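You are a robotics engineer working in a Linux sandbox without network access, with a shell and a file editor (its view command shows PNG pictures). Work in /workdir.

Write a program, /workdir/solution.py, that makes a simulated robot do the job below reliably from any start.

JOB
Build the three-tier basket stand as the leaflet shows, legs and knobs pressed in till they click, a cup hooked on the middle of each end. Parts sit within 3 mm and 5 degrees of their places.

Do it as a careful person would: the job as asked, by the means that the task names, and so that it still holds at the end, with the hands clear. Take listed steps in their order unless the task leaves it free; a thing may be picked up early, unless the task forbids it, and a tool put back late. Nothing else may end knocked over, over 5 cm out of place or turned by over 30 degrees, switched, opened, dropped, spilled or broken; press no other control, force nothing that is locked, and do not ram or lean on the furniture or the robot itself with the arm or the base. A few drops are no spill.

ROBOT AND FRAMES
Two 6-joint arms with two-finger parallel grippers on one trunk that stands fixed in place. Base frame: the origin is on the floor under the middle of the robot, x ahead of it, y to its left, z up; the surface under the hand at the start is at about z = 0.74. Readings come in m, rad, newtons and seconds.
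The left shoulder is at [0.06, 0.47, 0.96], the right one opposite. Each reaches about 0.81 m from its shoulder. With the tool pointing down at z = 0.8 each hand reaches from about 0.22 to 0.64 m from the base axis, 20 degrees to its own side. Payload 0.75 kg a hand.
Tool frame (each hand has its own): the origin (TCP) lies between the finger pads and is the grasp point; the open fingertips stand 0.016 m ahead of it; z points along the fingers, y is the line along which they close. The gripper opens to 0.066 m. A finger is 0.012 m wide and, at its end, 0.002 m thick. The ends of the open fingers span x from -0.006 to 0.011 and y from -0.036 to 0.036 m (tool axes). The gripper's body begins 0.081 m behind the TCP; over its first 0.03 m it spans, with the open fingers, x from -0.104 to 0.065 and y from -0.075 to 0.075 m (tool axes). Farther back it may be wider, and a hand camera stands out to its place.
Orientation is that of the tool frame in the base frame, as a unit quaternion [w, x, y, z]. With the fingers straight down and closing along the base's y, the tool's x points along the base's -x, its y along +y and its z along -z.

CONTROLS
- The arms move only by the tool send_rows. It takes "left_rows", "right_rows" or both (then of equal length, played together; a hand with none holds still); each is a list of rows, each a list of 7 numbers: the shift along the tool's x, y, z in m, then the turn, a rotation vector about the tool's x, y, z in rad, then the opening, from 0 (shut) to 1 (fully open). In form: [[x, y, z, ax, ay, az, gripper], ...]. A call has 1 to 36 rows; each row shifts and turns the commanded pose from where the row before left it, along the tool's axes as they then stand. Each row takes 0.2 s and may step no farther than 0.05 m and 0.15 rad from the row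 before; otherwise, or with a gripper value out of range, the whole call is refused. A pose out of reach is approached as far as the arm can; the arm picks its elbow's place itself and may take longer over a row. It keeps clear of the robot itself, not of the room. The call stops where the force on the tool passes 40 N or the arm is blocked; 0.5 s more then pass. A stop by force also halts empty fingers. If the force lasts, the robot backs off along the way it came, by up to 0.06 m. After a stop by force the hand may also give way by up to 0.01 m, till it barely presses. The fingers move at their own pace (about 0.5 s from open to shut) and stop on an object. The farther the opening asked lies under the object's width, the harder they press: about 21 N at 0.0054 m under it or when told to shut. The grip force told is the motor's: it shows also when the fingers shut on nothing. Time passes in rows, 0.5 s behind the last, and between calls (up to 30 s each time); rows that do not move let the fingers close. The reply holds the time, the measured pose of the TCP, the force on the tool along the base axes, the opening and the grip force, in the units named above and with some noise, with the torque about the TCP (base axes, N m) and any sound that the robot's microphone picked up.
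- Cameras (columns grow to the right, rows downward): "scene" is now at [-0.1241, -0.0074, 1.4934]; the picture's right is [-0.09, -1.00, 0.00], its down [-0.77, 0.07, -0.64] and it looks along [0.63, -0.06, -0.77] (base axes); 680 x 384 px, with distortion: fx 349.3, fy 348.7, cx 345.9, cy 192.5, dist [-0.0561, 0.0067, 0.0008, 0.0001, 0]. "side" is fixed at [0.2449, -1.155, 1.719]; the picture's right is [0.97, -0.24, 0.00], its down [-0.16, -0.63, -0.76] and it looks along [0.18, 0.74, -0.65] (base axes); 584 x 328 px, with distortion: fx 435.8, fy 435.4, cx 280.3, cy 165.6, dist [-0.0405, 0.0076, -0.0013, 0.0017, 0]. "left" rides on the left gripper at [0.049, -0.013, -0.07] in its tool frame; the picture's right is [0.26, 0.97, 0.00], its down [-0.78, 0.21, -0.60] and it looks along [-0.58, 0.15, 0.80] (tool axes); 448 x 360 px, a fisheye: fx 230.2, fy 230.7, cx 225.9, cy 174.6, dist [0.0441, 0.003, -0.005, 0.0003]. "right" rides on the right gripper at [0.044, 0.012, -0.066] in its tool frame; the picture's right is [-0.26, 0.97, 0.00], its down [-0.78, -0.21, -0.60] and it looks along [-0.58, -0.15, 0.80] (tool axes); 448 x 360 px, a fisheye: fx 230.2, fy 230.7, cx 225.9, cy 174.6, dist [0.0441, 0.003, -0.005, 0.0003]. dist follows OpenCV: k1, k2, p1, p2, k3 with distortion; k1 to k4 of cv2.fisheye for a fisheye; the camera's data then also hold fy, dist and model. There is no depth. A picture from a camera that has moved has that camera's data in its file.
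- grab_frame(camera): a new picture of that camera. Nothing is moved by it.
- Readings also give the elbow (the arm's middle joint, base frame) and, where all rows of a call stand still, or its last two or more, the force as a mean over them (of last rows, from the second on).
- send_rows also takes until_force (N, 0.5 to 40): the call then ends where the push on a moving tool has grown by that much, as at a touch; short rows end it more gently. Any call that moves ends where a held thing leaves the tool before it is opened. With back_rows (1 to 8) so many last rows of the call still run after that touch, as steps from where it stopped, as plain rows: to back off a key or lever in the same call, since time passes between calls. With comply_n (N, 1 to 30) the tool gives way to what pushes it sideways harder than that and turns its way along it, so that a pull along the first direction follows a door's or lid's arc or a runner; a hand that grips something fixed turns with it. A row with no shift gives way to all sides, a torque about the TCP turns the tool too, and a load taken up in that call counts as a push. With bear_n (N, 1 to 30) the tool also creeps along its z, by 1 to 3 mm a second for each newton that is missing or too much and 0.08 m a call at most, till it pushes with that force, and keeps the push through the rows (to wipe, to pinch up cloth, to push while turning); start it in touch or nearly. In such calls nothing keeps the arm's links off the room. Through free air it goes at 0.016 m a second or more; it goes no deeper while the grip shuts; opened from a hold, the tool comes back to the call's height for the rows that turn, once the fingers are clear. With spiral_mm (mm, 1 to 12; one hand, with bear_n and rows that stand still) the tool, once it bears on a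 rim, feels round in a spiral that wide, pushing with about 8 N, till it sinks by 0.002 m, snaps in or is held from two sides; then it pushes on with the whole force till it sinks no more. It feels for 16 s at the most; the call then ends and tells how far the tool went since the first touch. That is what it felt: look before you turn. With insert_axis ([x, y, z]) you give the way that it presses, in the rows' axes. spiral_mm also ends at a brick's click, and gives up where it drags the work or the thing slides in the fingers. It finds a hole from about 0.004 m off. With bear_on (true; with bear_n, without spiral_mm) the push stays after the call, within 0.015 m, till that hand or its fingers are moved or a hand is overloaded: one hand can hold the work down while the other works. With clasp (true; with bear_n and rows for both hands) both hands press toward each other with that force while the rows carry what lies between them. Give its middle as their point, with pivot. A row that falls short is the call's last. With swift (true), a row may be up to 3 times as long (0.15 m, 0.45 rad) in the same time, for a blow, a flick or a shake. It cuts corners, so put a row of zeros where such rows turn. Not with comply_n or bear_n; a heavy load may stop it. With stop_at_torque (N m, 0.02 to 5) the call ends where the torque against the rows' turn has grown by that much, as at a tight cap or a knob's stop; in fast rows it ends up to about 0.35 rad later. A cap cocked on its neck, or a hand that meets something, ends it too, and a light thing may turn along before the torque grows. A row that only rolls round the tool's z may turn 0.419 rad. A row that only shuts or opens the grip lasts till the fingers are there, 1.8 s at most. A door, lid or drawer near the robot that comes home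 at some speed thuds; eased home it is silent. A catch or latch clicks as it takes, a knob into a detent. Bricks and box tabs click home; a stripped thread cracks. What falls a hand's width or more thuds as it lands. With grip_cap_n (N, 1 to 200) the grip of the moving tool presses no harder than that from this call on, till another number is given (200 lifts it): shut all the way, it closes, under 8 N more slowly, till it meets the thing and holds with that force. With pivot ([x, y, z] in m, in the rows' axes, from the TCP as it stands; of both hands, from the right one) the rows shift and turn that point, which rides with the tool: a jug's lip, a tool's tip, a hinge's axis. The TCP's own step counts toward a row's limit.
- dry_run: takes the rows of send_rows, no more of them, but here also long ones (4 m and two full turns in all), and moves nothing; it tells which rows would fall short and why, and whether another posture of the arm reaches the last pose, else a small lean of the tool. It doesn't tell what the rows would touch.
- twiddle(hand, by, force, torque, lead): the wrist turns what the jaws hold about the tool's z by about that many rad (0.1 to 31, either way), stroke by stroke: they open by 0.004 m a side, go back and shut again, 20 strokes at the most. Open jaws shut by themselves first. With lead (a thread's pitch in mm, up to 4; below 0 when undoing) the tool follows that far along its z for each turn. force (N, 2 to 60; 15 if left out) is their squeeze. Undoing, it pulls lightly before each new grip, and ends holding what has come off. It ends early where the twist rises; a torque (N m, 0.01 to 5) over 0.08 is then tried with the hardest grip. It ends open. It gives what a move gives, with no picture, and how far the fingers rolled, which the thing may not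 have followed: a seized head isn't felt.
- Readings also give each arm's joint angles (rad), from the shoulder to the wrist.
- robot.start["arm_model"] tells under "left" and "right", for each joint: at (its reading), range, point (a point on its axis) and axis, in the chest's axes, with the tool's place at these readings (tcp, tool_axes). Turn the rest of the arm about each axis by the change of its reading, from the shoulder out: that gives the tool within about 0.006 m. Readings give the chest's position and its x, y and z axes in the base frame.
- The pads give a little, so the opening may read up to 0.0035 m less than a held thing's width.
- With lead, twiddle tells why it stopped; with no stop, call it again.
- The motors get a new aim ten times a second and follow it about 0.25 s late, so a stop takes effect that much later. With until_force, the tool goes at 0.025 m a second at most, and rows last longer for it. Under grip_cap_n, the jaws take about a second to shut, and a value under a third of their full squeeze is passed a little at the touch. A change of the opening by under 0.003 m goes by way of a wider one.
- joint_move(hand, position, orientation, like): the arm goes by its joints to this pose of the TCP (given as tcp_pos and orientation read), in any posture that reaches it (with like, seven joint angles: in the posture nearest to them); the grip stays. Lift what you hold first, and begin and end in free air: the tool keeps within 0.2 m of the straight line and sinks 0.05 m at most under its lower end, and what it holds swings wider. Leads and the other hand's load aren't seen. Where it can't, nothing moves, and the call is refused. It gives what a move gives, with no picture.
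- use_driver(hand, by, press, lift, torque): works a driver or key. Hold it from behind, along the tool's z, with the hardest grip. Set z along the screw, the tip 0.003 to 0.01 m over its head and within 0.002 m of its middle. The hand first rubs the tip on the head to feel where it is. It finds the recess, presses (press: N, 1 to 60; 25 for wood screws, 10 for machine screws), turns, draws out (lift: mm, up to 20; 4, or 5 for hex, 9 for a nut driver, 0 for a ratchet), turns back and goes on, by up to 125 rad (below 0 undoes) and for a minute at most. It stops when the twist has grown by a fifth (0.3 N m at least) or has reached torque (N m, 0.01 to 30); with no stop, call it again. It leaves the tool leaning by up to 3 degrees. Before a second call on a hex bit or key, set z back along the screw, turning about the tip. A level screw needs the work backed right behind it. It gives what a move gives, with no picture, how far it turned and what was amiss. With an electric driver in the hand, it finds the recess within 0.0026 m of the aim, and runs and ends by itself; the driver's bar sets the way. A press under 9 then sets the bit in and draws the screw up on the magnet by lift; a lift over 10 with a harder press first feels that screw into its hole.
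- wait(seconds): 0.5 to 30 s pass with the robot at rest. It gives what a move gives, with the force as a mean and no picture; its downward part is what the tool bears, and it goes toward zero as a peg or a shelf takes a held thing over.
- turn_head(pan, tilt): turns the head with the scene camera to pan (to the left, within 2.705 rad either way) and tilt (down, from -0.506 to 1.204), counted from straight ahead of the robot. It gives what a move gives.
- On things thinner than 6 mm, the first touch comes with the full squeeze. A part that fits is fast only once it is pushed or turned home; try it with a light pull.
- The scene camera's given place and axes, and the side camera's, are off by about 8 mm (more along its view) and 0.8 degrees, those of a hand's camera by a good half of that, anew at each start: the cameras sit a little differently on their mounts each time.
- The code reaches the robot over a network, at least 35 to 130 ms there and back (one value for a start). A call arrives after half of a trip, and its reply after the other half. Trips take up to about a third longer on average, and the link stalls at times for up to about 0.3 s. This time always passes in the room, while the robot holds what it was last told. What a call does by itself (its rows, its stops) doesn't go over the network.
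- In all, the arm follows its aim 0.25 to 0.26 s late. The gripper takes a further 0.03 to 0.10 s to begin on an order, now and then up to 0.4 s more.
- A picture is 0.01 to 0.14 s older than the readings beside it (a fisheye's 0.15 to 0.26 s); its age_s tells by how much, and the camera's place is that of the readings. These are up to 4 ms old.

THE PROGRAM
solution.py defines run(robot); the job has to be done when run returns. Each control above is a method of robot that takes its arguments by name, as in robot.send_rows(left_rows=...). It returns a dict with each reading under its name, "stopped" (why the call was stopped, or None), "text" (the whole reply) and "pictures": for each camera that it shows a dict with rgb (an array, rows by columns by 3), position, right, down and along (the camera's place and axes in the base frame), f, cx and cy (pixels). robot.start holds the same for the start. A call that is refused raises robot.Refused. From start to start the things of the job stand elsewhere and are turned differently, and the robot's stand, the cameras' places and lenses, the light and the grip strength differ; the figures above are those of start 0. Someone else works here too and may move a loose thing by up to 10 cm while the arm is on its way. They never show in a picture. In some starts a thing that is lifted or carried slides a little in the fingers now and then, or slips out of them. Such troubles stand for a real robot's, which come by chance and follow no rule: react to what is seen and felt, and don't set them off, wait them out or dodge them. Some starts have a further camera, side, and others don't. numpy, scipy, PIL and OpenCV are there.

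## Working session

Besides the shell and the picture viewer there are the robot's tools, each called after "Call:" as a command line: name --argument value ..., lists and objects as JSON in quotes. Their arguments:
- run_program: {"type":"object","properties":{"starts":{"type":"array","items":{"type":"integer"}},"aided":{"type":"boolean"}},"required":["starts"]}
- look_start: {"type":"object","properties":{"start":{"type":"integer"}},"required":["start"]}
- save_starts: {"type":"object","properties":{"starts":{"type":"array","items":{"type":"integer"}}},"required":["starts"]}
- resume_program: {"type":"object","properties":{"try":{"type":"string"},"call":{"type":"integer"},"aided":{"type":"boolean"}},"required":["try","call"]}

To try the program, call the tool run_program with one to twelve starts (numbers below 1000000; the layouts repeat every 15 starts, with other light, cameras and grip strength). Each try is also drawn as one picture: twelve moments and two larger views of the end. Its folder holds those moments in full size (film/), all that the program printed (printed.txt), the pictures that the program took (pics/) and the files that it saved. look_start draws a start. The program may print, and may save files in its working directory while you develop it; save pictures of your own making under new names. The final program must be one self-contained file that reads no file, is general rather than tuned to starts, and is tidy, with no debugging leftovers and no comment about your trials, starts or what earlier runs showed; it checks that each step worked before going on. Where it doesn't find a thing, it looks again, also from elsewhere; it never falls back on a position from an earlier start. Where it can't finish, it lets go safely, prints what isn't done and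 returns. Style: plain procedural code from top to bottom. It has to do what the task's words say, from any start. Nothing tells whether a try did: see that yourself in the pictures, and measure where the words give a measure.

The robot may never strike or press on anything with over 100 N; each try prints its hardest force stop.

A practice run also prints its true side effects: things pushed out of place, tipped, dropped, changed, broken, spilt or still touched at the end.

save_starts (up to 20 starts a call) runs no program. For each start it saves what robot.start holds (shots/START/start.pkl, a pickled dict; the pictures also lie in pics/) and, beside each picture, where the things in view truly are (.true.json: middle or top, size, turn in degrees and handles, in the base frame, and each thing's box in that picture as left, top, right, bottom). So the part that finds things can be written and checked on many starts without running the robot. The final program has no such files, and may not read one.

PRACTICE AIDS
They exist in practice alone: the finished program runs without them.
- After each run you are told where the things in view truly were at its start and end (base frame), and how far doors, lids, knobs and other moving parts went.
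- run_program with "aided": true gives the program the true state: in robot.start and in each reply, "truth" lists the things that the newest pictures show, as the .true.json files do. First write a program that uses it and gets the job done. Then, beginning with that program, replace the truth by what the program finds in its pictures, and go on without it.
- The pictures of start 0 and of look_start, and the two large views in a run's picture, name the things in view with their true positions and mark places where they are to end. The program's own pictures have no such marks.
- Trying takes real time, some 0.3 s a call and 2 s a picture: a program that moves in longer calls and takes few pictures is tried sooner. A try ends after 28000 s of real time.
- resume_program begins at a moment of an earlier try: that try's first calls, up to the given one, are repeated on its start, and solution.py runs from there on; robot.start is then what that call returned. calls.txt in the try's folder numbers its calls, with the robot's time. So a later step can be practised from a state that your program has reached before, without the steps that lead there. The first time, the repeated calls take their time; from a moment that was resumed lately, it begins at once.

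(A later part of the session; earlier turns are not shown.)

View /workdir/tmp/a.png

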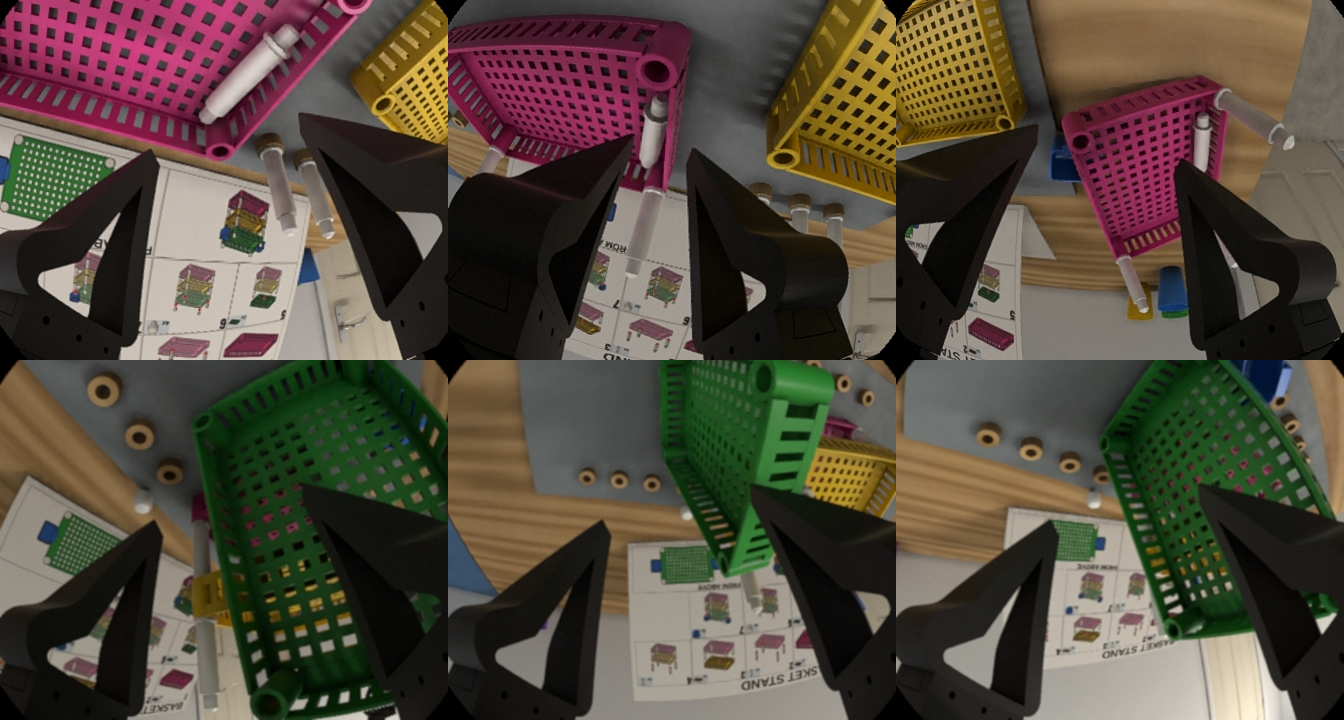

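```bash
cd /workdir
for n in 105 108; do awk '/plan yellow/{p=1} p{print} /done yellow/{p=0}' runs/056_start$n/dev.txt | grep -v -e advance -e lineup -e CHECK| cut -c1-90 | sed 's/  */ /g' | tr '\n' '|'; echo; echo; done; for n in 108 109; do grep -A9 DROP runs/056_start$n/dev.txt | grep found | cut -c1-150; done; echo; awk -F'[][]' '($2>=230&&$2<=400)||/Again/' runs/056_start106/dev.txt | grep -v -e lineup -e advance -e stir | cut -c1-130 | sed 's/  */ /g'
```

```text
[218] plan yellow basket at [400.1 242.6 748.1] left cost 1.74 tilt 0.6|[223] close [-0.2 0.7 -0.5 -0. -0. -0.2] [85, 0, 11]|[230] grip 2.0 [-0. -0.1 0.3]|[232] held [ 0.4 -0.8 0.6 0.1 -1.7 7.6] [43, 0, 10]|[234] held [ 0.1 1.9 -3.5 73.3 2.4 1.3] [57, 0, 9]|[241] stir [0.4 1.2 4.7] F[-2. 1. -1.]|[247] stir [-1.7 2.1 4.6] F[-8. 1. -2.]|[251] stir [-1.2 1.2 4.6] F[-10. 1. -1.]|[254] held [ 0. -0.5 0. -0.9 -2. -2.6] [56, 0, 9]|[254] highest 28.3|[257] held [-1.1 -0.3 -0.4 -3.4 2.3 2.2] [55, 0, 8]|Again, since the yellow basket missed a leg.|[269] plan yellow basket at [401.4 243.6 748.7] left cost 1.59 tilt 0.6|[274] close [-0.9 0.1 0.3 -0. -0. 1. ] [84, 0, 11]|[281] grip 2.0 [ 0.7 0.3 -0.1]|[283] held [-0.1 -0.4 1.6 2.3 0.2 7.2] [45, 0, 9]|[285] held [-0.4 -0.2 -0.3 -6.8 2.5 0.8] [39, 0, 10]|[295] held [-0. 0. 0.4 6.6 -7.2 0.2] [48, 0, 9]|[295] highest 1.9|[300] held [-1. -0.8 -0.5 -4.3 3. -5. ] [84, 0, 20]|[300] done yellow basket|

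[218] plan yellow basket at [420.5 218.5 747.8] left cost 0.91 tilt 0.4|[223] close [ 0.1 -0.6 1.2 0. -0. -0.9] [78, 1, 14]|[232] grip 2.2 [0.1 0.1 0.4]|[234] held [ -0.2 0.6 1.4 -11.6 -4.6 0.2] [64, 1, 8]|[236] held [-0.1 -0. -0.8 1. -8.6 -4.7] [61, 0, 8]|[243] stir [-1.4 0.2 -4. ] F[-6. -1. -1.]|[247] stir [ 0.1 -1.1 5.7] F[-6. 0. -0.]|[250] stir [-0.8 1. 4.7] F[-8. -1. -1.]|[253] held [ 0.1 0.3 0. 1. -5.6 2.3] [62, 0, 8]|[253] highest 18.8|[256] held [ 0.2 0.1 0.1 -5.9 4.3 -1.5] [65, 0, 8]|Again, since the yellow basket missed a leg.|[267] plan yellow basket at [422.4 218. 748.1] left cost 0.86 tilt 0.4|[272] close [-0.4 -0.9 1. 0. -0. -1.1] [75, 1, 13]|[280] grip 2.2 [ 0.6 0.9 -1.2]|[282] held [ 0.3 0.6 0.8 -10.8 0.1 1.5] [64, 1, 8]|[284] held [ 0.2 0. -0.8 -2. -6.4 -4.3] [59, 0, 8]|[293] stir [-0.5 0.4 -3.1] F[-7. 0. -0.]|[296] stir [-1.2 2. -3.7] F[-9. -0. -1.]|[299] held [-0.2 0.4 0.2 2.3 -0.9 2.6] [62, 0, 8]|[299] highest 3.8|[304] held [-0.5 0.7 -0.7 -1.5 -0.8 10.8] [114, 1, 21]|[304] done yellow basket|

[362] found leg 0.37x[669.  59. 778.]/125 0.35x[ 655. -240.  740.]/65 0.31x[ 668. -146.  741.]/77 0.30[566.   2. 849.]/0
[388] found leg 0.47x[674.  89. 765.]/103 0.34x[ 651. -156.  752.]/91 0.31[322. 103. 741.]/0 0.31[324.  96. 746.]/0
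[416] found leg 0.34x[ 651. -156.  752.]/91 0.30x[ 649. -151.  758.]/93 0.29x[ 658. -142.  760.]/101 0.28x[674. -23. 738.]/63
Stopped, since a leg isn't to be found. Not done: the upper legs, the green basket, the knobs, the first cup, the second cup.
[240] found leg 0.56x[ 736. -355.  756.]/95 0.54x[ 745. -259.  737.]/73 0.30x[ 658. -200.  739.]/60 0.25x[ 645. -285.  741.]/0
[266] found leg 0.60x[ 741. -354.  753.]/90 0.55x[ 734. -355.  758.]/96 0.40[507. 115. 751.]/0 0.40x[ 619. -112.  752.]/89
[294] found leg 0.60x[ 741. -354.  753.]/90 0.55x[ 734. -355.  758.]/96 0.37x[ 620. -111.  750.]/89 0.29[271. 235. 754.]/76
Stopped, since a leg isn't to be found. Not done: the upper legs, the green basket, the knobs, the first cup, the second cup.

[232] grip 14.6 [ 1.1 -0.6 2.1]
Again, since the right arm was stopped: test drop.
[238] load leg 0.43 [ 15.8 1.3 0.4 -0.4 228.7 1.8] true [ 0.4 0.7 -12.3] tilt 1/13
[252] enter [ 2.9 -1. 12.5] F[-0.4 0.5 5.7] set()
Again, since the leg missed its hole.
[260] load leg 0.48 [ 9.3 0.8 7.5 -3.5 -0.6 -0.9] true [ 4.5 5.4 -8.7] tilt 17/13
[276] enter [ 2.8 0.8 13. ] F[0.3 0.2 7.2] set()
Again, since the leg missed its hole.
[280] load leg 0.46 [ 1.4 0.9 0.3 -0.1 0.8 -0. ] true [ 0.6 4.7 -19.9] tilt 14/0
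Again, since the leg missed its holder.
[303] load leg 0.36 [ -19. 0.7 4.2 0.2 -330.1 0.1] true [ 5.4 2.7 -20.3] tilt 39/18
[320] enter [ -4.4 2.4 -11.2] F[-2.6 -1.1 -1.1] set()
Again, since the leg missed its hole.
[326] load leg 0.21 [ 0.5 -2.2 -2.2 0.9 -0.1 -3.3] true [12.4 9.7 -9.2] tilt 80/19
[333] enter [-0.9 1.4 -0.7] F[8.3 3.3 0.1] set()
[334] press [-2. -2.5 -3.1] F[-2.9 -0.9 0.6] set()
[335] press [ -4. -4. -10.1] F[-3.3 -0.7 -0.3] set()
[336] press [ -3.5 -4.8 -11.7] F[0.8 0.2 4. ] set()
[340] regrip 0.0
[341] press [-2.4 -1.9 -3.2] F[-5.4 -2.8 0.6] set()
[342] press [-1.2 -1.8 -3.8] F[2.3 0.3 7.9] set()
[343] press [-0.6 -2.9 -4.3] F[ 2.9 0.7 12.3] set()
Again, since the leg didn't click.
[354] found leg 0.34x[ 470. -225. 750.]/0 0.34x[ 690. -236. 739.]/69 0.34x[ 685. -322. 751.]/89 0.18x[ 826. -359. 741.]/61
[380] found leg 0.37x[684. 2. 737.]/73 0.33x[ 680. -226. 751.]/96 0.30x[ 690. -331. 760.]/102 0.28x[ 688. -331. 763.]/108
```

```bash
cd /workdir && ls && wc -l src/*
```

```text
__pycache__
an1.py
build.py
dev.py
devhooks.py
drop.py
dry.sh
edit.py
exp1.py
exp10.py
exp11.py
exp12.py
exp13.py
exp14.py
exp15.py
exp16.py
exp17.py
exp18.py
exp19.py
exp2.py
exp3.py
exp4.py
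exp5.py
exp6.py
exp7.py
exp8.py
exp9.py
full.py
kin.py
lib.py
mont.py
off.py
old
pics
runs
shots
solution.py
src
start0
t1.py
t2.py
t3.py
t4.py
t5.py
t6.py
t7.py
t8.py
t9.py
t_bad.py
t_cup.py
t_dry.py
t_fall.py
t_mc.py
t_survey.py
t_top.py
tmp
unused.py
vis.py
   101 src/a_geometry.py
   294 src/b_arm.py
   202 src/c_vision.py
    69 src/d_calib.py
   312 src/e_plan.py
   141 src/f_small.py
   505 src/g_look.py
   632 src/h_job.py
  2256 total
```

```bash
cd /workdir && cat src/h_job.py
```

```text
# ---------------------------------------------------------------- taking and setting down

def relocate(picture, part):
    """Draws a loose part's pose to a close picture. False if that doesn't show it there."""
    if part.kind == "basket":
        sighting = see_basket(picture, part.colour, part.pose)
        log("close", part, sighting)
        return sighting is not None and sighting.count[0] > 12 and apart(levelled(sighting), part.pose) < 0.006
    things = known(part)
    pose = best_shift([picture], part.kind, part.pose, things, level_steps(0.012, 0.001))[1]
    turn = [0.005, 0.005, 0.05] if part.kind == "cup" or lean(pose) > 0.3 else [1e-5] * 3
    pose = refine([picture], part.kind, pose, things, [0.003, 0.003, 0.0004] + turn, reaches=(4, 3, 2))
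    score = likeness([picture], part.kind, pose, things)
    log("relocate", part, [picture], pose, score)
    if score > 0.35:
        part.pose = pose
    return score > 0.35


def lose(part, place):
    """Notes that a part's place isn't known any more, and where to seek it first."""
    part.pose, part.last, part.fitted = None, place, False


def holding(arm):
    if arm.held is None:
        return False
    return (0.009 if arm.grasp.rough else max(arm.grasp.width - 0.004, 0.0008)) < arm.opening < arm.grasp.width + 0.003


def basket_in_hand(arm):
    """The pose in the tool at which the hand's own picture shows the held basket; else the one that it had."""
    sighting = see_basket(snap(arm), arm.held.colour, true_pose(arm) @ arm.in_hand)
    log("held", true_pose(arm) @ arm.in_hand, sighting)
    if sighting is not None and sighting.count[0] > 15:
        pose = arm.mount @ sighting.pose
        slid = (inv(pose) - inv(arm.in_hand))[:3, 3]
        between_fingers = abs((pose @ inv(arm.gripped))[1, 3]) < 0.005
        if between_fingers and (trusted(sighting) or np.all(abs(slid) < [0.006, 0.006, 0.016])):
            return pose
    return arm.in_hand


def small_part_in_hand(arm):
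    """The pose in the tool at which the hand's own picture shows the held part; else the one that it had."""
    picture, kind, tool = snap(arm), arm.held.kind, true_pose(arm)
    outward = unit(np.cross(EZ, tool[:3, 1]))
    axes = frame(np.c_[-outward, tool[:3, 1], np.cross(tool[:3, 1], outward)], app(tool, arm.grasp.at))
    steps, found = lattice([-0.001, -0.0015, -0.012], [0.001, 0.0015, 0.004], 0.0005) * [2, 1, 1], []
    oddness = np.linalg.norm(steps * [16, 8, 8], axis=1)
    steps, oddness = steps[oddness.argsort()] @ axes[:3, :3].T, np.sort(oddness)
    for turn in [0] if kind == "knob" else np.arange(-4, 5) * 0.08:
        turned = axes @ frame(rot_y(turn)) @ inv(axes) @ tool @ arm.gripped
        merits = agreement([picture], kind, [moved(turned, step) for step in steps], []) - oddness - 0.11 * (turn != 0)
        found.append((merits.max(), turn, moved(turned, steps[merits.argmax()])))
    _, turn, pose = max(found, key=lambda f: f[0])
    pose = refine([picture], kind, pose, [], [0.0002, 0.001, 0.001, 0.002, 0.02 if turn else 0.002, 0.005], axes)
    score = agreement([picture], kind, [pose], [])[0]
    log("load", arm.held, [picture], pose, score, tool @ arm.gripped)
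    return inv(tool) @ pose if score > 0.3 else arm.in_hand


def check_load(arm):
    """Measures whether the held part has slid or turned in the fingers."""
    if not holding(arm):
        raise Setback("the %s has slipped out" % arm.held.name)
    if not arm.grasp.rough:
        arm.in_hand = basket_in_hand(arm) if arm.held.kind == "basket" else small_part_in_hand(arm)


def let_go(arm, pose):
    """Opens the hand round a part that has come to that pose, and draws the hand back."""
    relax(arm)
    set_grip(arm, arm.grasp.opening)
    arm.held.pose, arm.held = pose, None
    slide(arm, backed(true_pose(arm), 0.05), 0.08)


def come_to(arm, goal, grasp):
    """Brings the open fingers along their own line to a true pose."""
    line_up(arm, backed(goal, 0.027), -goal[:3, 2], grasp.at, 0.0015)
    if not advance(arm, goal, 0.008, 0.005) and not advance(arm, goal, 0.011, 0.007):
        slide(arm, backed(goal, 0.05))
        raise Setback("something is in the way of the %s hand" % arm.name)
    for _ in range(2):
        if apart(true_pose(arm), goal) > 0.0015:
            slide(arm, goal)


def grip(part, hold, planned):
    """Looks closely at a part, comes to it and shuts the fingers. The hold was chosen for the planned pose."""
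    arm, grasp, stance = hold.arm, hold.grasp, inv(planned) @ hold.stance
    if apart(part.pose, planned) < 0.012:
        travel(arm, backed(part.pose @ stance @ grasp.pose, 0.05))
        if not relocate(snap(arm), part):
            lose(part, planned)
    if part.pose is None or apart(part.pose, planned) >= 0.012:
        raise Setback("the %s isn't where it was" % part.name)
    goal = part.pose @ stance @ grasp.pose
    come_to(arm, goal, grasp)
    arm.in_hand = arm.gripped = shift(gap(inv(true_pose(arm)) @ goal) * [1, 0, 1, 0, 1, 0]) @ inv(grasp.pose)
    set_grip(arm, 0)
    arm.held, arm.grasp = part, grasp
    heard.clear()
    log("grip", arm, goal)
    if not holding(arm):
        let_go(arm, part.pose)
        lose(part, part.pose)
        raise Setback("the fingers missed the %s" % part.name)


def take(part, hold):
    """Picks a part up, unless the hand has it already."""
    arm, planned = hold.arm, part.pose
    if arm.held is part:
        return
    park(other(arm))
    set_grip(arm, hold.grasp.opening)
    if part.kind == "basket":
        locate_basket(arm, part)
    grip(part, hold, planned)
    part.taken_from = part.pose
    slide(arm, moved(true_pose(arm), 0.028 * EZ))
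    check_load(arm)


def pose_to_set(arm, goal):
    """The tool's pose at which the held part is at the goal or a pose that looks alike."""
    for hold in serving([present_hold(arm)], arm.held, goal, obstacles()):
        return hold.stance @ hold.grasp.pose
    raise Setback("the %s hand can't bring the %s there" % (arm.name, arm.held.name))


def set_down(arm, pose):
    travel(arm, moved(pose_to_set(arm, pose), 0.028 * EZ))
    check_load(arm)
    goal = pose_to_set(arm, pose)
    if arm.held.kind == "leg" and lean(pose) < 0.1:
        line_up(arm, moved(goal, 0.017 * EZ), EZ, arm.in_hand[:3, 3])
        if not sink(arm, moved(goal, 0.002 * EZ), 2):
            slide(arm, moved(goal, 0.028 * EZ))
            raise Setback("the leg missed its holder")
    else:
        slide(arm, moved(goal, 0.009 * EZ))
        advance(arm, moved(goal, -0.003 * EZ), 0.003, 0.002)
    part = arm.held
    let_go(arm, moved(pose, (true_pose(arm) - goal)[:3, 3] * [1, 1, 0]))
    if lean(pose) > 0.5:
        lose(part, pose)


def free_spots(part, room):
    """Lists of poses in which a small part can rest well clear of all else: standing, and lying."""
    size = np.linalg.norm(np.ptp(BOUNDS[part.kind], axis=0)[:3 if part.kind == "leg" else 2]) / 2
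    flat = sum(cv2.erode(area.astype(np.uint8), disc(2 * size + 0.04)) for area in (bench.mat, bench.table & ~bench.mat)) > 0
    spots = [xy for xy in MAP[::7, ::7][flat[::7, ::7]]
             if (np.linalg.norm(room[:, :2] - xy, axis=1) - room[:, 3]).min() > size + 0.028]
    turns = [rot_z(k * np.pi / 4) for k in range(8)]
    standing = [resting(part.kind, R, xy, ground(xy)) for xy in spots for R in (turns if part.kind == "cup" else turns[:1])]
    if part.kind == "leg":
        standing = [moved(h.pose, 0.001 * EZ) for h in known() if h.kind == "holder"
                    and all(apart(h.pose, p.pose) > 0.02 for p in known(part) if p.kind != "holder")]
    sides = FALLEN[part.kind][:4 if part.kind == "cup" else 1]
    return standing, [resting(part.kind, R @ side, xy, ground(xy)) for xy in spots for R in turns for side in sides]


def stop_over(part, takings, settings, later):
    """One of the takings, and a place to which it brings a part so that one of the settings can take it on. Or None."""
    def remoteness(pose):
        reach = [min(np.linalg.norm(pose[:2, 3] - h.arm.shoulder[:2]) for h in (some[0], some[-1]))
                 for some in (takings, settings)]
        return max(*reach, 0.5) + 0.2 * apart(pose, part.pose)

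    room = obstacles(part)
    for spots in free_spots(part, np.vstack([room, later])) if takings and settings else ():
        plans = []
        for pose in sorted(spots, key=remoteness)[:240]:
            first = serving(takings, part, pose, room)
            second = first and serving(settings, part, pose, later)
            if second:
                plans.append((first[0].cost + second[0].cost, first[0], pose))
            if len(plans) == 12:
                break
        if plans:
            return min(plans, key=lambda plan: plan[0])[1:]
    return None


def takings_of(part, squeeze=0.0):
    """The holds by which a part can be picked up, if the fingers may brush its neighbours by so much."""
    if carrier() is not None:
        return [present_hold(carrier())]
    return serving(holds(part), part, part.pose, obstacles(part) - [0, 0, 0, squeeze])


def nudges(part):
    """Hands and poses from which shut fingertips can push a part to where it can be gripped, and the way to go."""
    room, own, centre = obstacles(part), placed(BALLS[part.kind], part.pose), middle(part.kind, part.pose)
    least, everything = min(0, spacing(own, room)) - 0.002, obstacles()
    for length, k in itertools.product((0.035, 0.07, 0.13, 0.2), range(24)):
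        along = rot_z(k * np.pi / 12) @ EX
        swept = [own + np.r_[distance * along, 0] for distance in np.linspace(0.1, 1, 10) * length]
        if not all(spacing(P, room) > least and ground(P).max() <= ground(own).max() for P in swept):
            continue
        if bench.table[map_cell(swept[-1])].all() and serving(holds(part), part, moved(part.pose, 0.7 * length * along), room):
            behind = centre - (((centre - own[:, :3]) @ along + own[:, 3]).max() + 0.011) * along
            behind[2], way = floor_under(behind) + 0.005, (length + 0.008) * along
            for arm, turn, tilt in itertools.product(arms.values(), (0, -0.5, 0.5, -1, 1), (0.15, 0.45, 0.75, 1.0)):
                R = pointing(heading(behind - arm.shoulder) + turn, tilt)
                M = frame(R, behind - R @ NAIL_END)
                passed = [(M, everything), (moved(M, 0.04 * EZ), everything), (moved(M, way / 2), room), (moved(M, way), room)]
                if all(strain(arm, W) < 1.5 and clearance(W, 0, things) > 0 for W, things in passed):
                    yield arm, M, way


def nudge(part, arm, start, way):
    """Sets the shut fingertips down behind a part and pushes it along."""
    park(other(arm))
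    set_grip(arm, 0)
    travel(arm, moved(start, 0.04 * EZ))
    advance(arm, start, 0.007, 0.006)
    lose(part, moved(part.pose, way))
    advance(arm, moved(start, way), 0.012, 0.02)
    slide(arm, moved(true_pose(arm), 0.05 * EZ - 0.01 * unit(way)))


def relay(part, settings, later):
    """Moves a small part to a place from which one of the settings can take it on, or at least to a better one."""
    for squeeze in (0, 0.003, 0.006):
        takings = takings_of(part, squeeze)
        for wanted in (settings, [h for h in holds(part) if h.cost < 1], holds(part)):
            plan = stop_over(part, takings, wanted, later)
            if plan is not None:
                log("relay", part, *plan)
                take(part, plan[0])
                return set_down(plan[0].arm, plan[1])
    for plan in nudges(part) if carrier() is None else ():
        log("drag", plan[0].name, plan[1][:3, 3], plan[2])
        return nudge(part, *plan)
    raise GiveUp("no hand can bring the %s to its place" % part.name)


def hand_over(basket, takings, goal):
    """Passes a basket in the air from the hand that gets at it to the one that gets at its place."""
    def takers(giver, tool, pose):
        choices = [h for h in holds(basket) if h.arm is not giver]
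        choices = serving(choices, basket, pose, np.vstack([room, arm_balls(giver, tool)]))
        choices = serving([h for h in choices if apart(h.stance @ h.grasp.pose, tool) > 0.18], basket, goal, room)
        return [h for h in choices if clearance(h.stance @ h.grasp.pose, 0, room, (basket, inv(h.grasp.pose))) > 0.03]

    def plans():
        for x, z in itertools.product((0.31, 0.27, 0.36), (0.13, 0.25)):
            pose = frame(rot_z(np.pi / 2), [x, 0, bench.top + z])
            for hold in serving(takings, basket, pose, room)[:40]:
                tool = best_stance(hold.arm, basket, hold.grasp, pose, room)[1] @ hold.grasp.pose
                if abs(tool[1, 3]) > 0.09 and takers(hold.arm, tool, pose):
                    yield hold, pose

    room = obstacles(basket)
    for hold, pose in plans():
        giver, taker = hold.arm, other(hold.arm)
        log("relay", basket, hold, pose)
        take(basket, hold)
        travel(giver, pose_to_set(giver, pose))
        set_grip(taker, FULL_OPENING)
        sighting = sight(taker, basket, true_pose(giver) @ giver.in_hand)
        if sighting is not None:
            basket.pose = levelled(sighting)
            for hold in takers(giver, true_pose(giver), basket.pose):
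                set_grip(taker, hold.grasp.opening)
                grip(basket, hold, basket.pose)
                let_go(giver, basket.pose)
                return park(giver)
        raise Setback("the %s can't be passed on" % basket.name)
    raise GiveUp("no hand can bring the %s to its place" % basket.name)


def carrier():
    return next((arm for arm in arms.values() if arm.held is not None), None)


def fetch(part, goal):
    """Gets a part into a hand that can set it at the goal, if need be by way of other places. Gives the arm."""
    for _ in range(5):
        recover()
        room, arm, takings = obstacles(part), carrier(), takings_of(part)
        direct = serving(takings, part, goal, room)
        log("plan", part, direct[0] if direct else None, arm)
        if direct and arm is not None:
            return arm
        if direct:
            take(part, direct[0])
        elif part.kind == "basket":
            hand_over(part, takings, goal)
        else:
            relay(part, serving(holds(part), part, goal, room), room)
    raise Setback("the %s can't be taken the right way" % part.name)


def put_away(arm):
    """Sets what a hand holds on a free spot, or else where it was taken from."""
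    part, here = arm.held, true_pose(arm)
    if part.kind == "basket":
        return set_down(fetch(part, part.taken_from), part.taken_from)
    for spots in free_spots(part, obstacles()) + ([part.taken_from],):
        for pose in sorted(spots, key=lambda pose: apart(pose, here))[:200]:
            if any(hold.cost < 2 for hold in serving([present_hold(arm)], part, pose, obstacles())):
                return set_down(arm, pose)


# ---------------------------------------------------------------- fitting a part

def press_home(arm):
    """Bears down ever harder on the held part. True if it has clicked."""
    q = arm.q
    for force in (4, 8, 12):
        if "snap" not in heard:
            press(arm, q, force)
            log("press", arm, true_pose(arm, q) @ arm.in_hand)
    if "snap" not in heard:
        relax(arm)
    return "snap" in heard


def grip_higher(arm):
    """Takes hold anew of a part that stands in a tube, so that it straightens and the fingertips clear the rim."""
    pose = true_pose(arm) @ arm.in_hand
    set_grip(arm, arm.opening + 0.008)
    slide(arm, moved(true_pose(arm), 0.003 * EZ), free=False)
    set_grip(arm, 0)
    arm.in_hand = arm.gripped = inv(true_pose(arm)) @ pose
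    log("regrip", arm.opening)


def press_in(arm, basket, corner):
    """Presses the held leg or knob into a basket's tube till it clicks."""
    part = arm.held
    if "snap" not in heard:
        locate_basket(arm, basket, app(basket.pose, TUBES[corner] * 0.5))
        travel(arm, moved(pose_to_set(arm, seat(basket, corner)), 0.028 * EZ))
        check_load(arm)
        goal = pose_to_set(arm, seat(basket, corner))
        line_up(arm, moved(goal, 0.015 * EZ), EZ, arm.in_hand[:3, 3])
        entered = sink(arm, moved(goal, 0.002 * EZ), 3)
        log("enter", arm, seat(basket, corner))
        if not entered:
            relax(arm)
        elif not press_home(arm):
            grip_higher(arm)
            press_home(arm)
        if "snap" not in heard:
            slide(arm, moved(true_pose(arm), 0.014 * EZ))
            if "snap" not in heard:
                raise Setback("the %s %s" % (part.name, "didn't click" if entered else "missed its hole"))
            advance(arm, goal)
    part.fitted = True
    let_go(arm, seat(basket, corner))
    if "snap" not in heard:
        part.fitted = False
        raise Setback("the %s has come loose" % part.name)
    log("done", arm, part)


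def highest_tube(pose, place):
    """How far the highest of a basket's tubes is above its place."""
    return (app(pose, TUBES) - app(place, TUBES))[:, 2].max()


def stack(arm, lower):
    """Sets the held basket on the legs that stand in the lower one; puts it back if it misses one."""
    basket, place = arm.held, moved(lower.pose, TIER * EZ)
    travel(arm, moved(pose_to_set(arm, place), 0.04 * EZ))
    check_load(arm)
    goal = pose_to_set(arm, place)
    place = goal @ arm.in_hand
    line_up(arm, moved(goal, 0.019 * EZ), EZ, arm.in_hand[:3, 3])
    sink(arm, moved(goal, 0.001 * EZ), 2)
    check_load(arm)
    log("highest", mm(highest_tube(true_pose(arm) @ arm.in_hand, place)))
    if highest_tube(true_pose(arm) @ arm.in_hand, place) > 0.008:
        slide(arm, moved(goal, 0.04 * EZ))
        put_away(arm)
        raise Setback("the %s missed a leg" % basket.name)
    let_go(arm, place)
    sighting = sight(arm, basket, place)
    log("held", place, sighting)
    if sighting is None or highest_tube(eye(sighting.picture) @ sighting.pose, place) > 0.006:
        raise Setback("the %s doesn't sit on its legs" % basket.name)
    basket.fitted = True
    shift_to(basket, levelled(sighting))
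    log("done", arm, basket)


def hang(arm, basket, end):
    """Hooks the held cup over a basket's end: brings its side against the wall, and lowers it along that."""
    cup, place = arm.held, hanger(basket, end)
    outward, hook = -place[:3, 0], frame(p=[CUP_HALF[0], 0, CUP_HEIGHT])
    tipped = place @ hook @ frame(rot_y(0.025)) @ inv(hook)
    travel(arm, moved(pose_to_set(arm, tipped), 0.028 * EZ + 0.006 * outward))
    check_load(arm)
    goal = pose_to_set(arm, tipped)
    line_up(arm, moved(goal, 0.021 * EZ + 0.004 * outward), EZ, middle("cup", arm.in_hand))
    for push in (0.002, 0.0045, 0.007):
        advance(arm, moved(goal, 0.02 * EZ - push * outward))
        log("enter", arm, place)
        for _ in range(2):
            if (true_pose(arm) - goal)[2, 3] > 0.0095:
                advance(arm, moved(goal, 0.006 * EZ - push * outward))
                log("enter", arm, place)
        if (true_pose(arm) - goal)[2, 3] < 0.0095:
            break
        slide(arm, moved(true_pose(arm), 0.007 * EZ))
    else:
        slide(arm, moved(goal, 0.028 * EZ))
        raise Setback("the cup's hook missed the rim")
    trim(arm, goal, place[:3, 1])
    advance(arm, moved(true_pose(arm), (goal - true_pose(arm))[2, 3] * EZ))
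    log("enter", arm, place)
    cup.fitted = True
    let_go(arm, place)


def beside_middle(pictures, cup, place):
    """How well pictures show a cup hanging about at a place, and how far beside it."""
    things, hook = known(cup), place @ frame(p=[HOOK_REACH, 0, CUP_HEIGHT])
    pose = best_shift(pictures, "cup", place, things, np.outer(np.arange(-20, 21) * 0.001, place[:3, 1]))[1]
    pose = refine(pictures, "cup", pose, things, [0.0005, 0.003, 0.001, 0.002, 0.005, 0.002], hook)
    log("hung", pictures, None, place, pose, agreement(pictures, "cup", [pose], things)[0])
    return agreement(pictures, "cup", [pose], things)[0], (inv(place) @ pose)[1, 3]


def see_hung(cup, basket, end):
    """How far a cup hangs beside the middle of a basket's end, measured against the basket in two pictures that agree."""
    point, sightings, shown, agreeing = app(basket.pose, [end * 0.08, 0, RIM]), [], [], []
    for arm in sorted(arms.values(), key=lambda a: np.linalg.norm(true_pose(a)[:3, 3] - point)):
        park(other(arm))
        set_grip(arm, FULL_OPENING)
        for picture in look_at(arm, point, 5, square_to=0.5 * basket.pose[:3, 1], flattest=0.75):
            sighting = see_basket(picture, basket.colour, basket.pose)
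            if trusted(sighting):
                sightings.append(sighting)
                picture = dict(picture, eye=basket.pose @ inv(sighting.pose))
                score, off = beside_middle([picture], cup, hanger(basket, end))
                if score > SURE:
                    shown.append((picture, off))
                    agreeing = [earlier for earlier, its_off in shown if abs(its_off - off) < 0.003]
            if len(agreeing) > 1:
                break
        if agreeing:
            break
    if not sightings:
        raise Setback("the %s can't be made out" % basket.name)
    if not agreeing:
        lose(cup, hanger(basket, end))
        raise Setback("the cup doesn't hang on the basket")
    off = beside_middle(agreeing, cup, hanger(basket, end))[1]
    cup.pose = hanger(basket, end) @ frame(p=off * EY)
    shift_to(basket, levelled(min(sightings, key=lambda s: s.surprise)))
    return off


def centre_cup(cup, basket, end):
    """Slides a hung cup along the rim by shutting the fingers on it. Lifted, it would take the basket along."""
    aim = 0.0
    for attempt in range(5):
        off = see_hung(cup, basket, end)
        if abs(off) < 0.0012 + 0.0003 * attempt:
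            return
        aim = np.clip(aim - 0.8 * off * (attempt > 0), off - 0.005, off + 0.005)
        place = hanger(basket, end) @ frame(p=aim * EY)
        choices = serving([h for h in holds(cup) if abs(h.grasp.pose[1, 1]) > 0.9], cup, place, obstacles(cup))
        if not choices:
            break
        arm, grasp = choices[0].arm, choices[0].grasp
        goal = place @ grasp.pose
        park(other(arm))
        set_grip(arm, grasp.opening)
        travel(arm, backed(goal, 0.05))
        come_to(arm, goal, grasp)
        trim(arm, goal, place[:3, 1])
        set_grip(arm, 0)
        set_grip(arm, grasp.opening)
        slide(arm, backed(true_pose(arm), 0.05), 0.08)
    print("The cup hangs about %.0f mm beside the middle." % (1000 * abs(off)))


# ---------------------------------------------------------------- the job

def find_dropped(basket):
    """Finds a basket that has slipped out of the hand, onto the legs or the table."""
    on_legs = moved(top_basket().pose, TIER * EZ)
    below = moved(level(basket.last), (bench.top - basket.last[2, 3]) * EZ)
    basket.pose = on_legs if np.linalg.norm((on_legs - below)[:2, 3]) < 0.02 else below
    arm = min(arms.values(), key=lambda a: np.linalg.norm(a.shoulder - basket.pose[:3, 3]))
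    park(other(arm))
    set_grip(arm, FULL_OPENING)
    locate_basket(arm, basket)


def recover():
    """Makes sure of what each hand holds after a setback, and seeks what is lost."""
    for arm in arms.values():
        if arm.held is not None and not holding(arm):
            lose(arm.held, true_pose(arm) @ arm.in_hand)
            arm.held = None
    for part in parts:
        if part.pose is None and carrier() is not None and carrier().held is part:
            part.pose = true_pose(carrier()) @ carrier().in_hand
        elif part.pose is None and part.kind == "basket":
            find_dropped(part)
        elif part.pose is None:
            search(part.last[:2, 3])


def persist(step, *details):
    """Does a step, and begins it again after a setback; now and then with the part taken anew."""
    for attempt in range(1, 13):
        try:
            arm = carrier()
            if attempt % 4 == 0 and arm is not None and holding(arm) and "snap" not in heard:
                part = arm.held
                put_away(arm)
                if arm.held is None:
                    lose(part, part.pose)
            recover()
            return step(*details)
        except (Setback, np.linalg.LinAlgError) as trouble:
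            print("Again, since %s." % trouble)
    raise GiveUp("it went wrong too often")


def nearest_part(kind, places):
    """The part that a hand holds, or else the loose one for the first of the places, leaving suitable ones for the others."""
    if carrier() is not None:
        return carrier().held
    loose = [p for p in known() if p.kind == kind and not p.fitted]
    return loose[linear_sum_assignment([[apart(place, p.pose) ** 2 for p in loose] for place in places])[1][0]]


def fill_corner(kind, basket):
    corners = sorted(empty_corners(basket), key=lambda c: -round(seat(basket, c)[0, 3], 1))
    if corners:
        places = [seat(basket, c) for c in corners]
        press_in(fetch(nearest_part(kind, places), places[0]), basket, corners[0])


def fill_corners(kind, colour):
    while empty_corners(baskets[colour]):
        persist(fill_corner, kind, baskets[colour])


def measure_for(part, place, basket, point=None):
    """Measures a basket with the hand that is to bring a part to a place on it, so that this arm's errors cancel."""
    room = obstacles(part)
    choices = serving(takings_of(part), part, place, room) or serving(holds(part), part, place, room)
    arm = other(carrier()) if carrier() is not None else choices[0].arm if choices else arms["right"]
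    park(other(arm))
    set_grip(arm, FULL_OPENING)
    locate_basket(arm, basket, point)


def put_on(basket, lower):
    if carrier() is None:
        measure_for(basket, moved(lower.pose, TIER * EZ), lower)
    stack(fetch(basket, moved(lower.pose, TIER * EZ)), lower)


def add_basket(colour, lower):
    persist(put_on, baskets[colour], baskets[lower])


def hook_on(basket, end):
    cups = [p for p in parts if p.kind == "cup"]
    if not any(p.fitted and apart(p.pose, hanger(basket, end)) < 0.03 for p in cups):
        ends = [end] + [-end] * (sum(not p.fitted for p in cups) - 1)
        cup = nearest_part("cup", [hanger(basket, e) for e in ends])
        measure_for(cup, hanger(basket, end), basket, app(basket.pose, [end * 0.04, 0, RIM]))
        hang(fetch(cup, hanger(basket, end)), basket, end)
    cup = min(cups, key=lambda p: apart(p.pose, hanger(basket, end)))
    centre_cup(cup, basket, end)
    log("done", None, cup)


def add_cup(end, colour):
    persist(hook_on, baskets[colour], end)


def clear_the_way():
    """Moves the knobs and cups that no hand would get at beside the finished stand."""
    tiers = [moved(baskets["pink"].pose, k * TIER * EZ) for k in range(3)]
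    stand = [placed(BALLS["basket"], M) for M in tiers]
    stand += [placed(BALLS["leg"], M @ frame(p=tube - PEG_LENGTH * EZ)) for M in tiers[:2] for tube in TUBES]
    top = SimpleNamespace(pose=tiers[2])
    for part in [p for p in parts if p.kind in ("knob", "cup")]:
        later = np.vstack([obstacles(part, *[p for p in parts if p.kind in ("leg", "basket")])] + stand)
        if all(hold.cost > 2 for hold in serving(holds(part), part, part.pose, later)):
            places = [seat(top, c) for c in range(4)] if part.kind == "knob" else [hanger(top, e) for e in (-1, 1)]
            settings = serving(holds(part), part, min(places, key=lambda place: apart(place, part.pose)), later)
            relay(part, settings, later)


STEPS = [("finding the parts", survey), ("making room", persist, clear_the_way),
         ("the lower legs", fill_corners, "leg", "pink"), ("the yellow basket", add_basket, "yellow", "pink"),
         ("the upper legs", fill_corners, "leg", "yellow"), ("the green basket", add_basket, "green", "yellow"),
         ("the knobs", fill_corners, "knob", "green"),
         ("the first cup", add_cup, -1, "green"), ("the second cup", add_cup, 1, "green")]


def withdraw():
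    """Leaves the hands empty and clear of the work."""
    for last_try, arm in itertools.product((False, False, True), arms.values()):
        try:
            if holding(arm) and "snap" not in heard and not last_try:
                put_away(arm)
            if arm.held is not None:
                advance(arm, moved(true_pose(arm), (bench.top - true_pose(arm)[2, 3]) * EZ))
                let_go(arm, true_pose(arm) @ arm.in_hand)
            park(arm)
        except (GiveUp, Setback, robot.Refused) as trouble:
            print("While clearing away, %s." % trouble)


def run(robot):
    begin(robot)
    for done, (name, step, *details) in enumerate(STEPS):
        try:
            step(*details)
        except Exception as trouble:
            print("Stopped, since %s. Not done: %s." % (trouble, ", ".join(s[0] for s in STEPS[done:])))
            break
        print("Done: %s." % name)
    withdraw()
```

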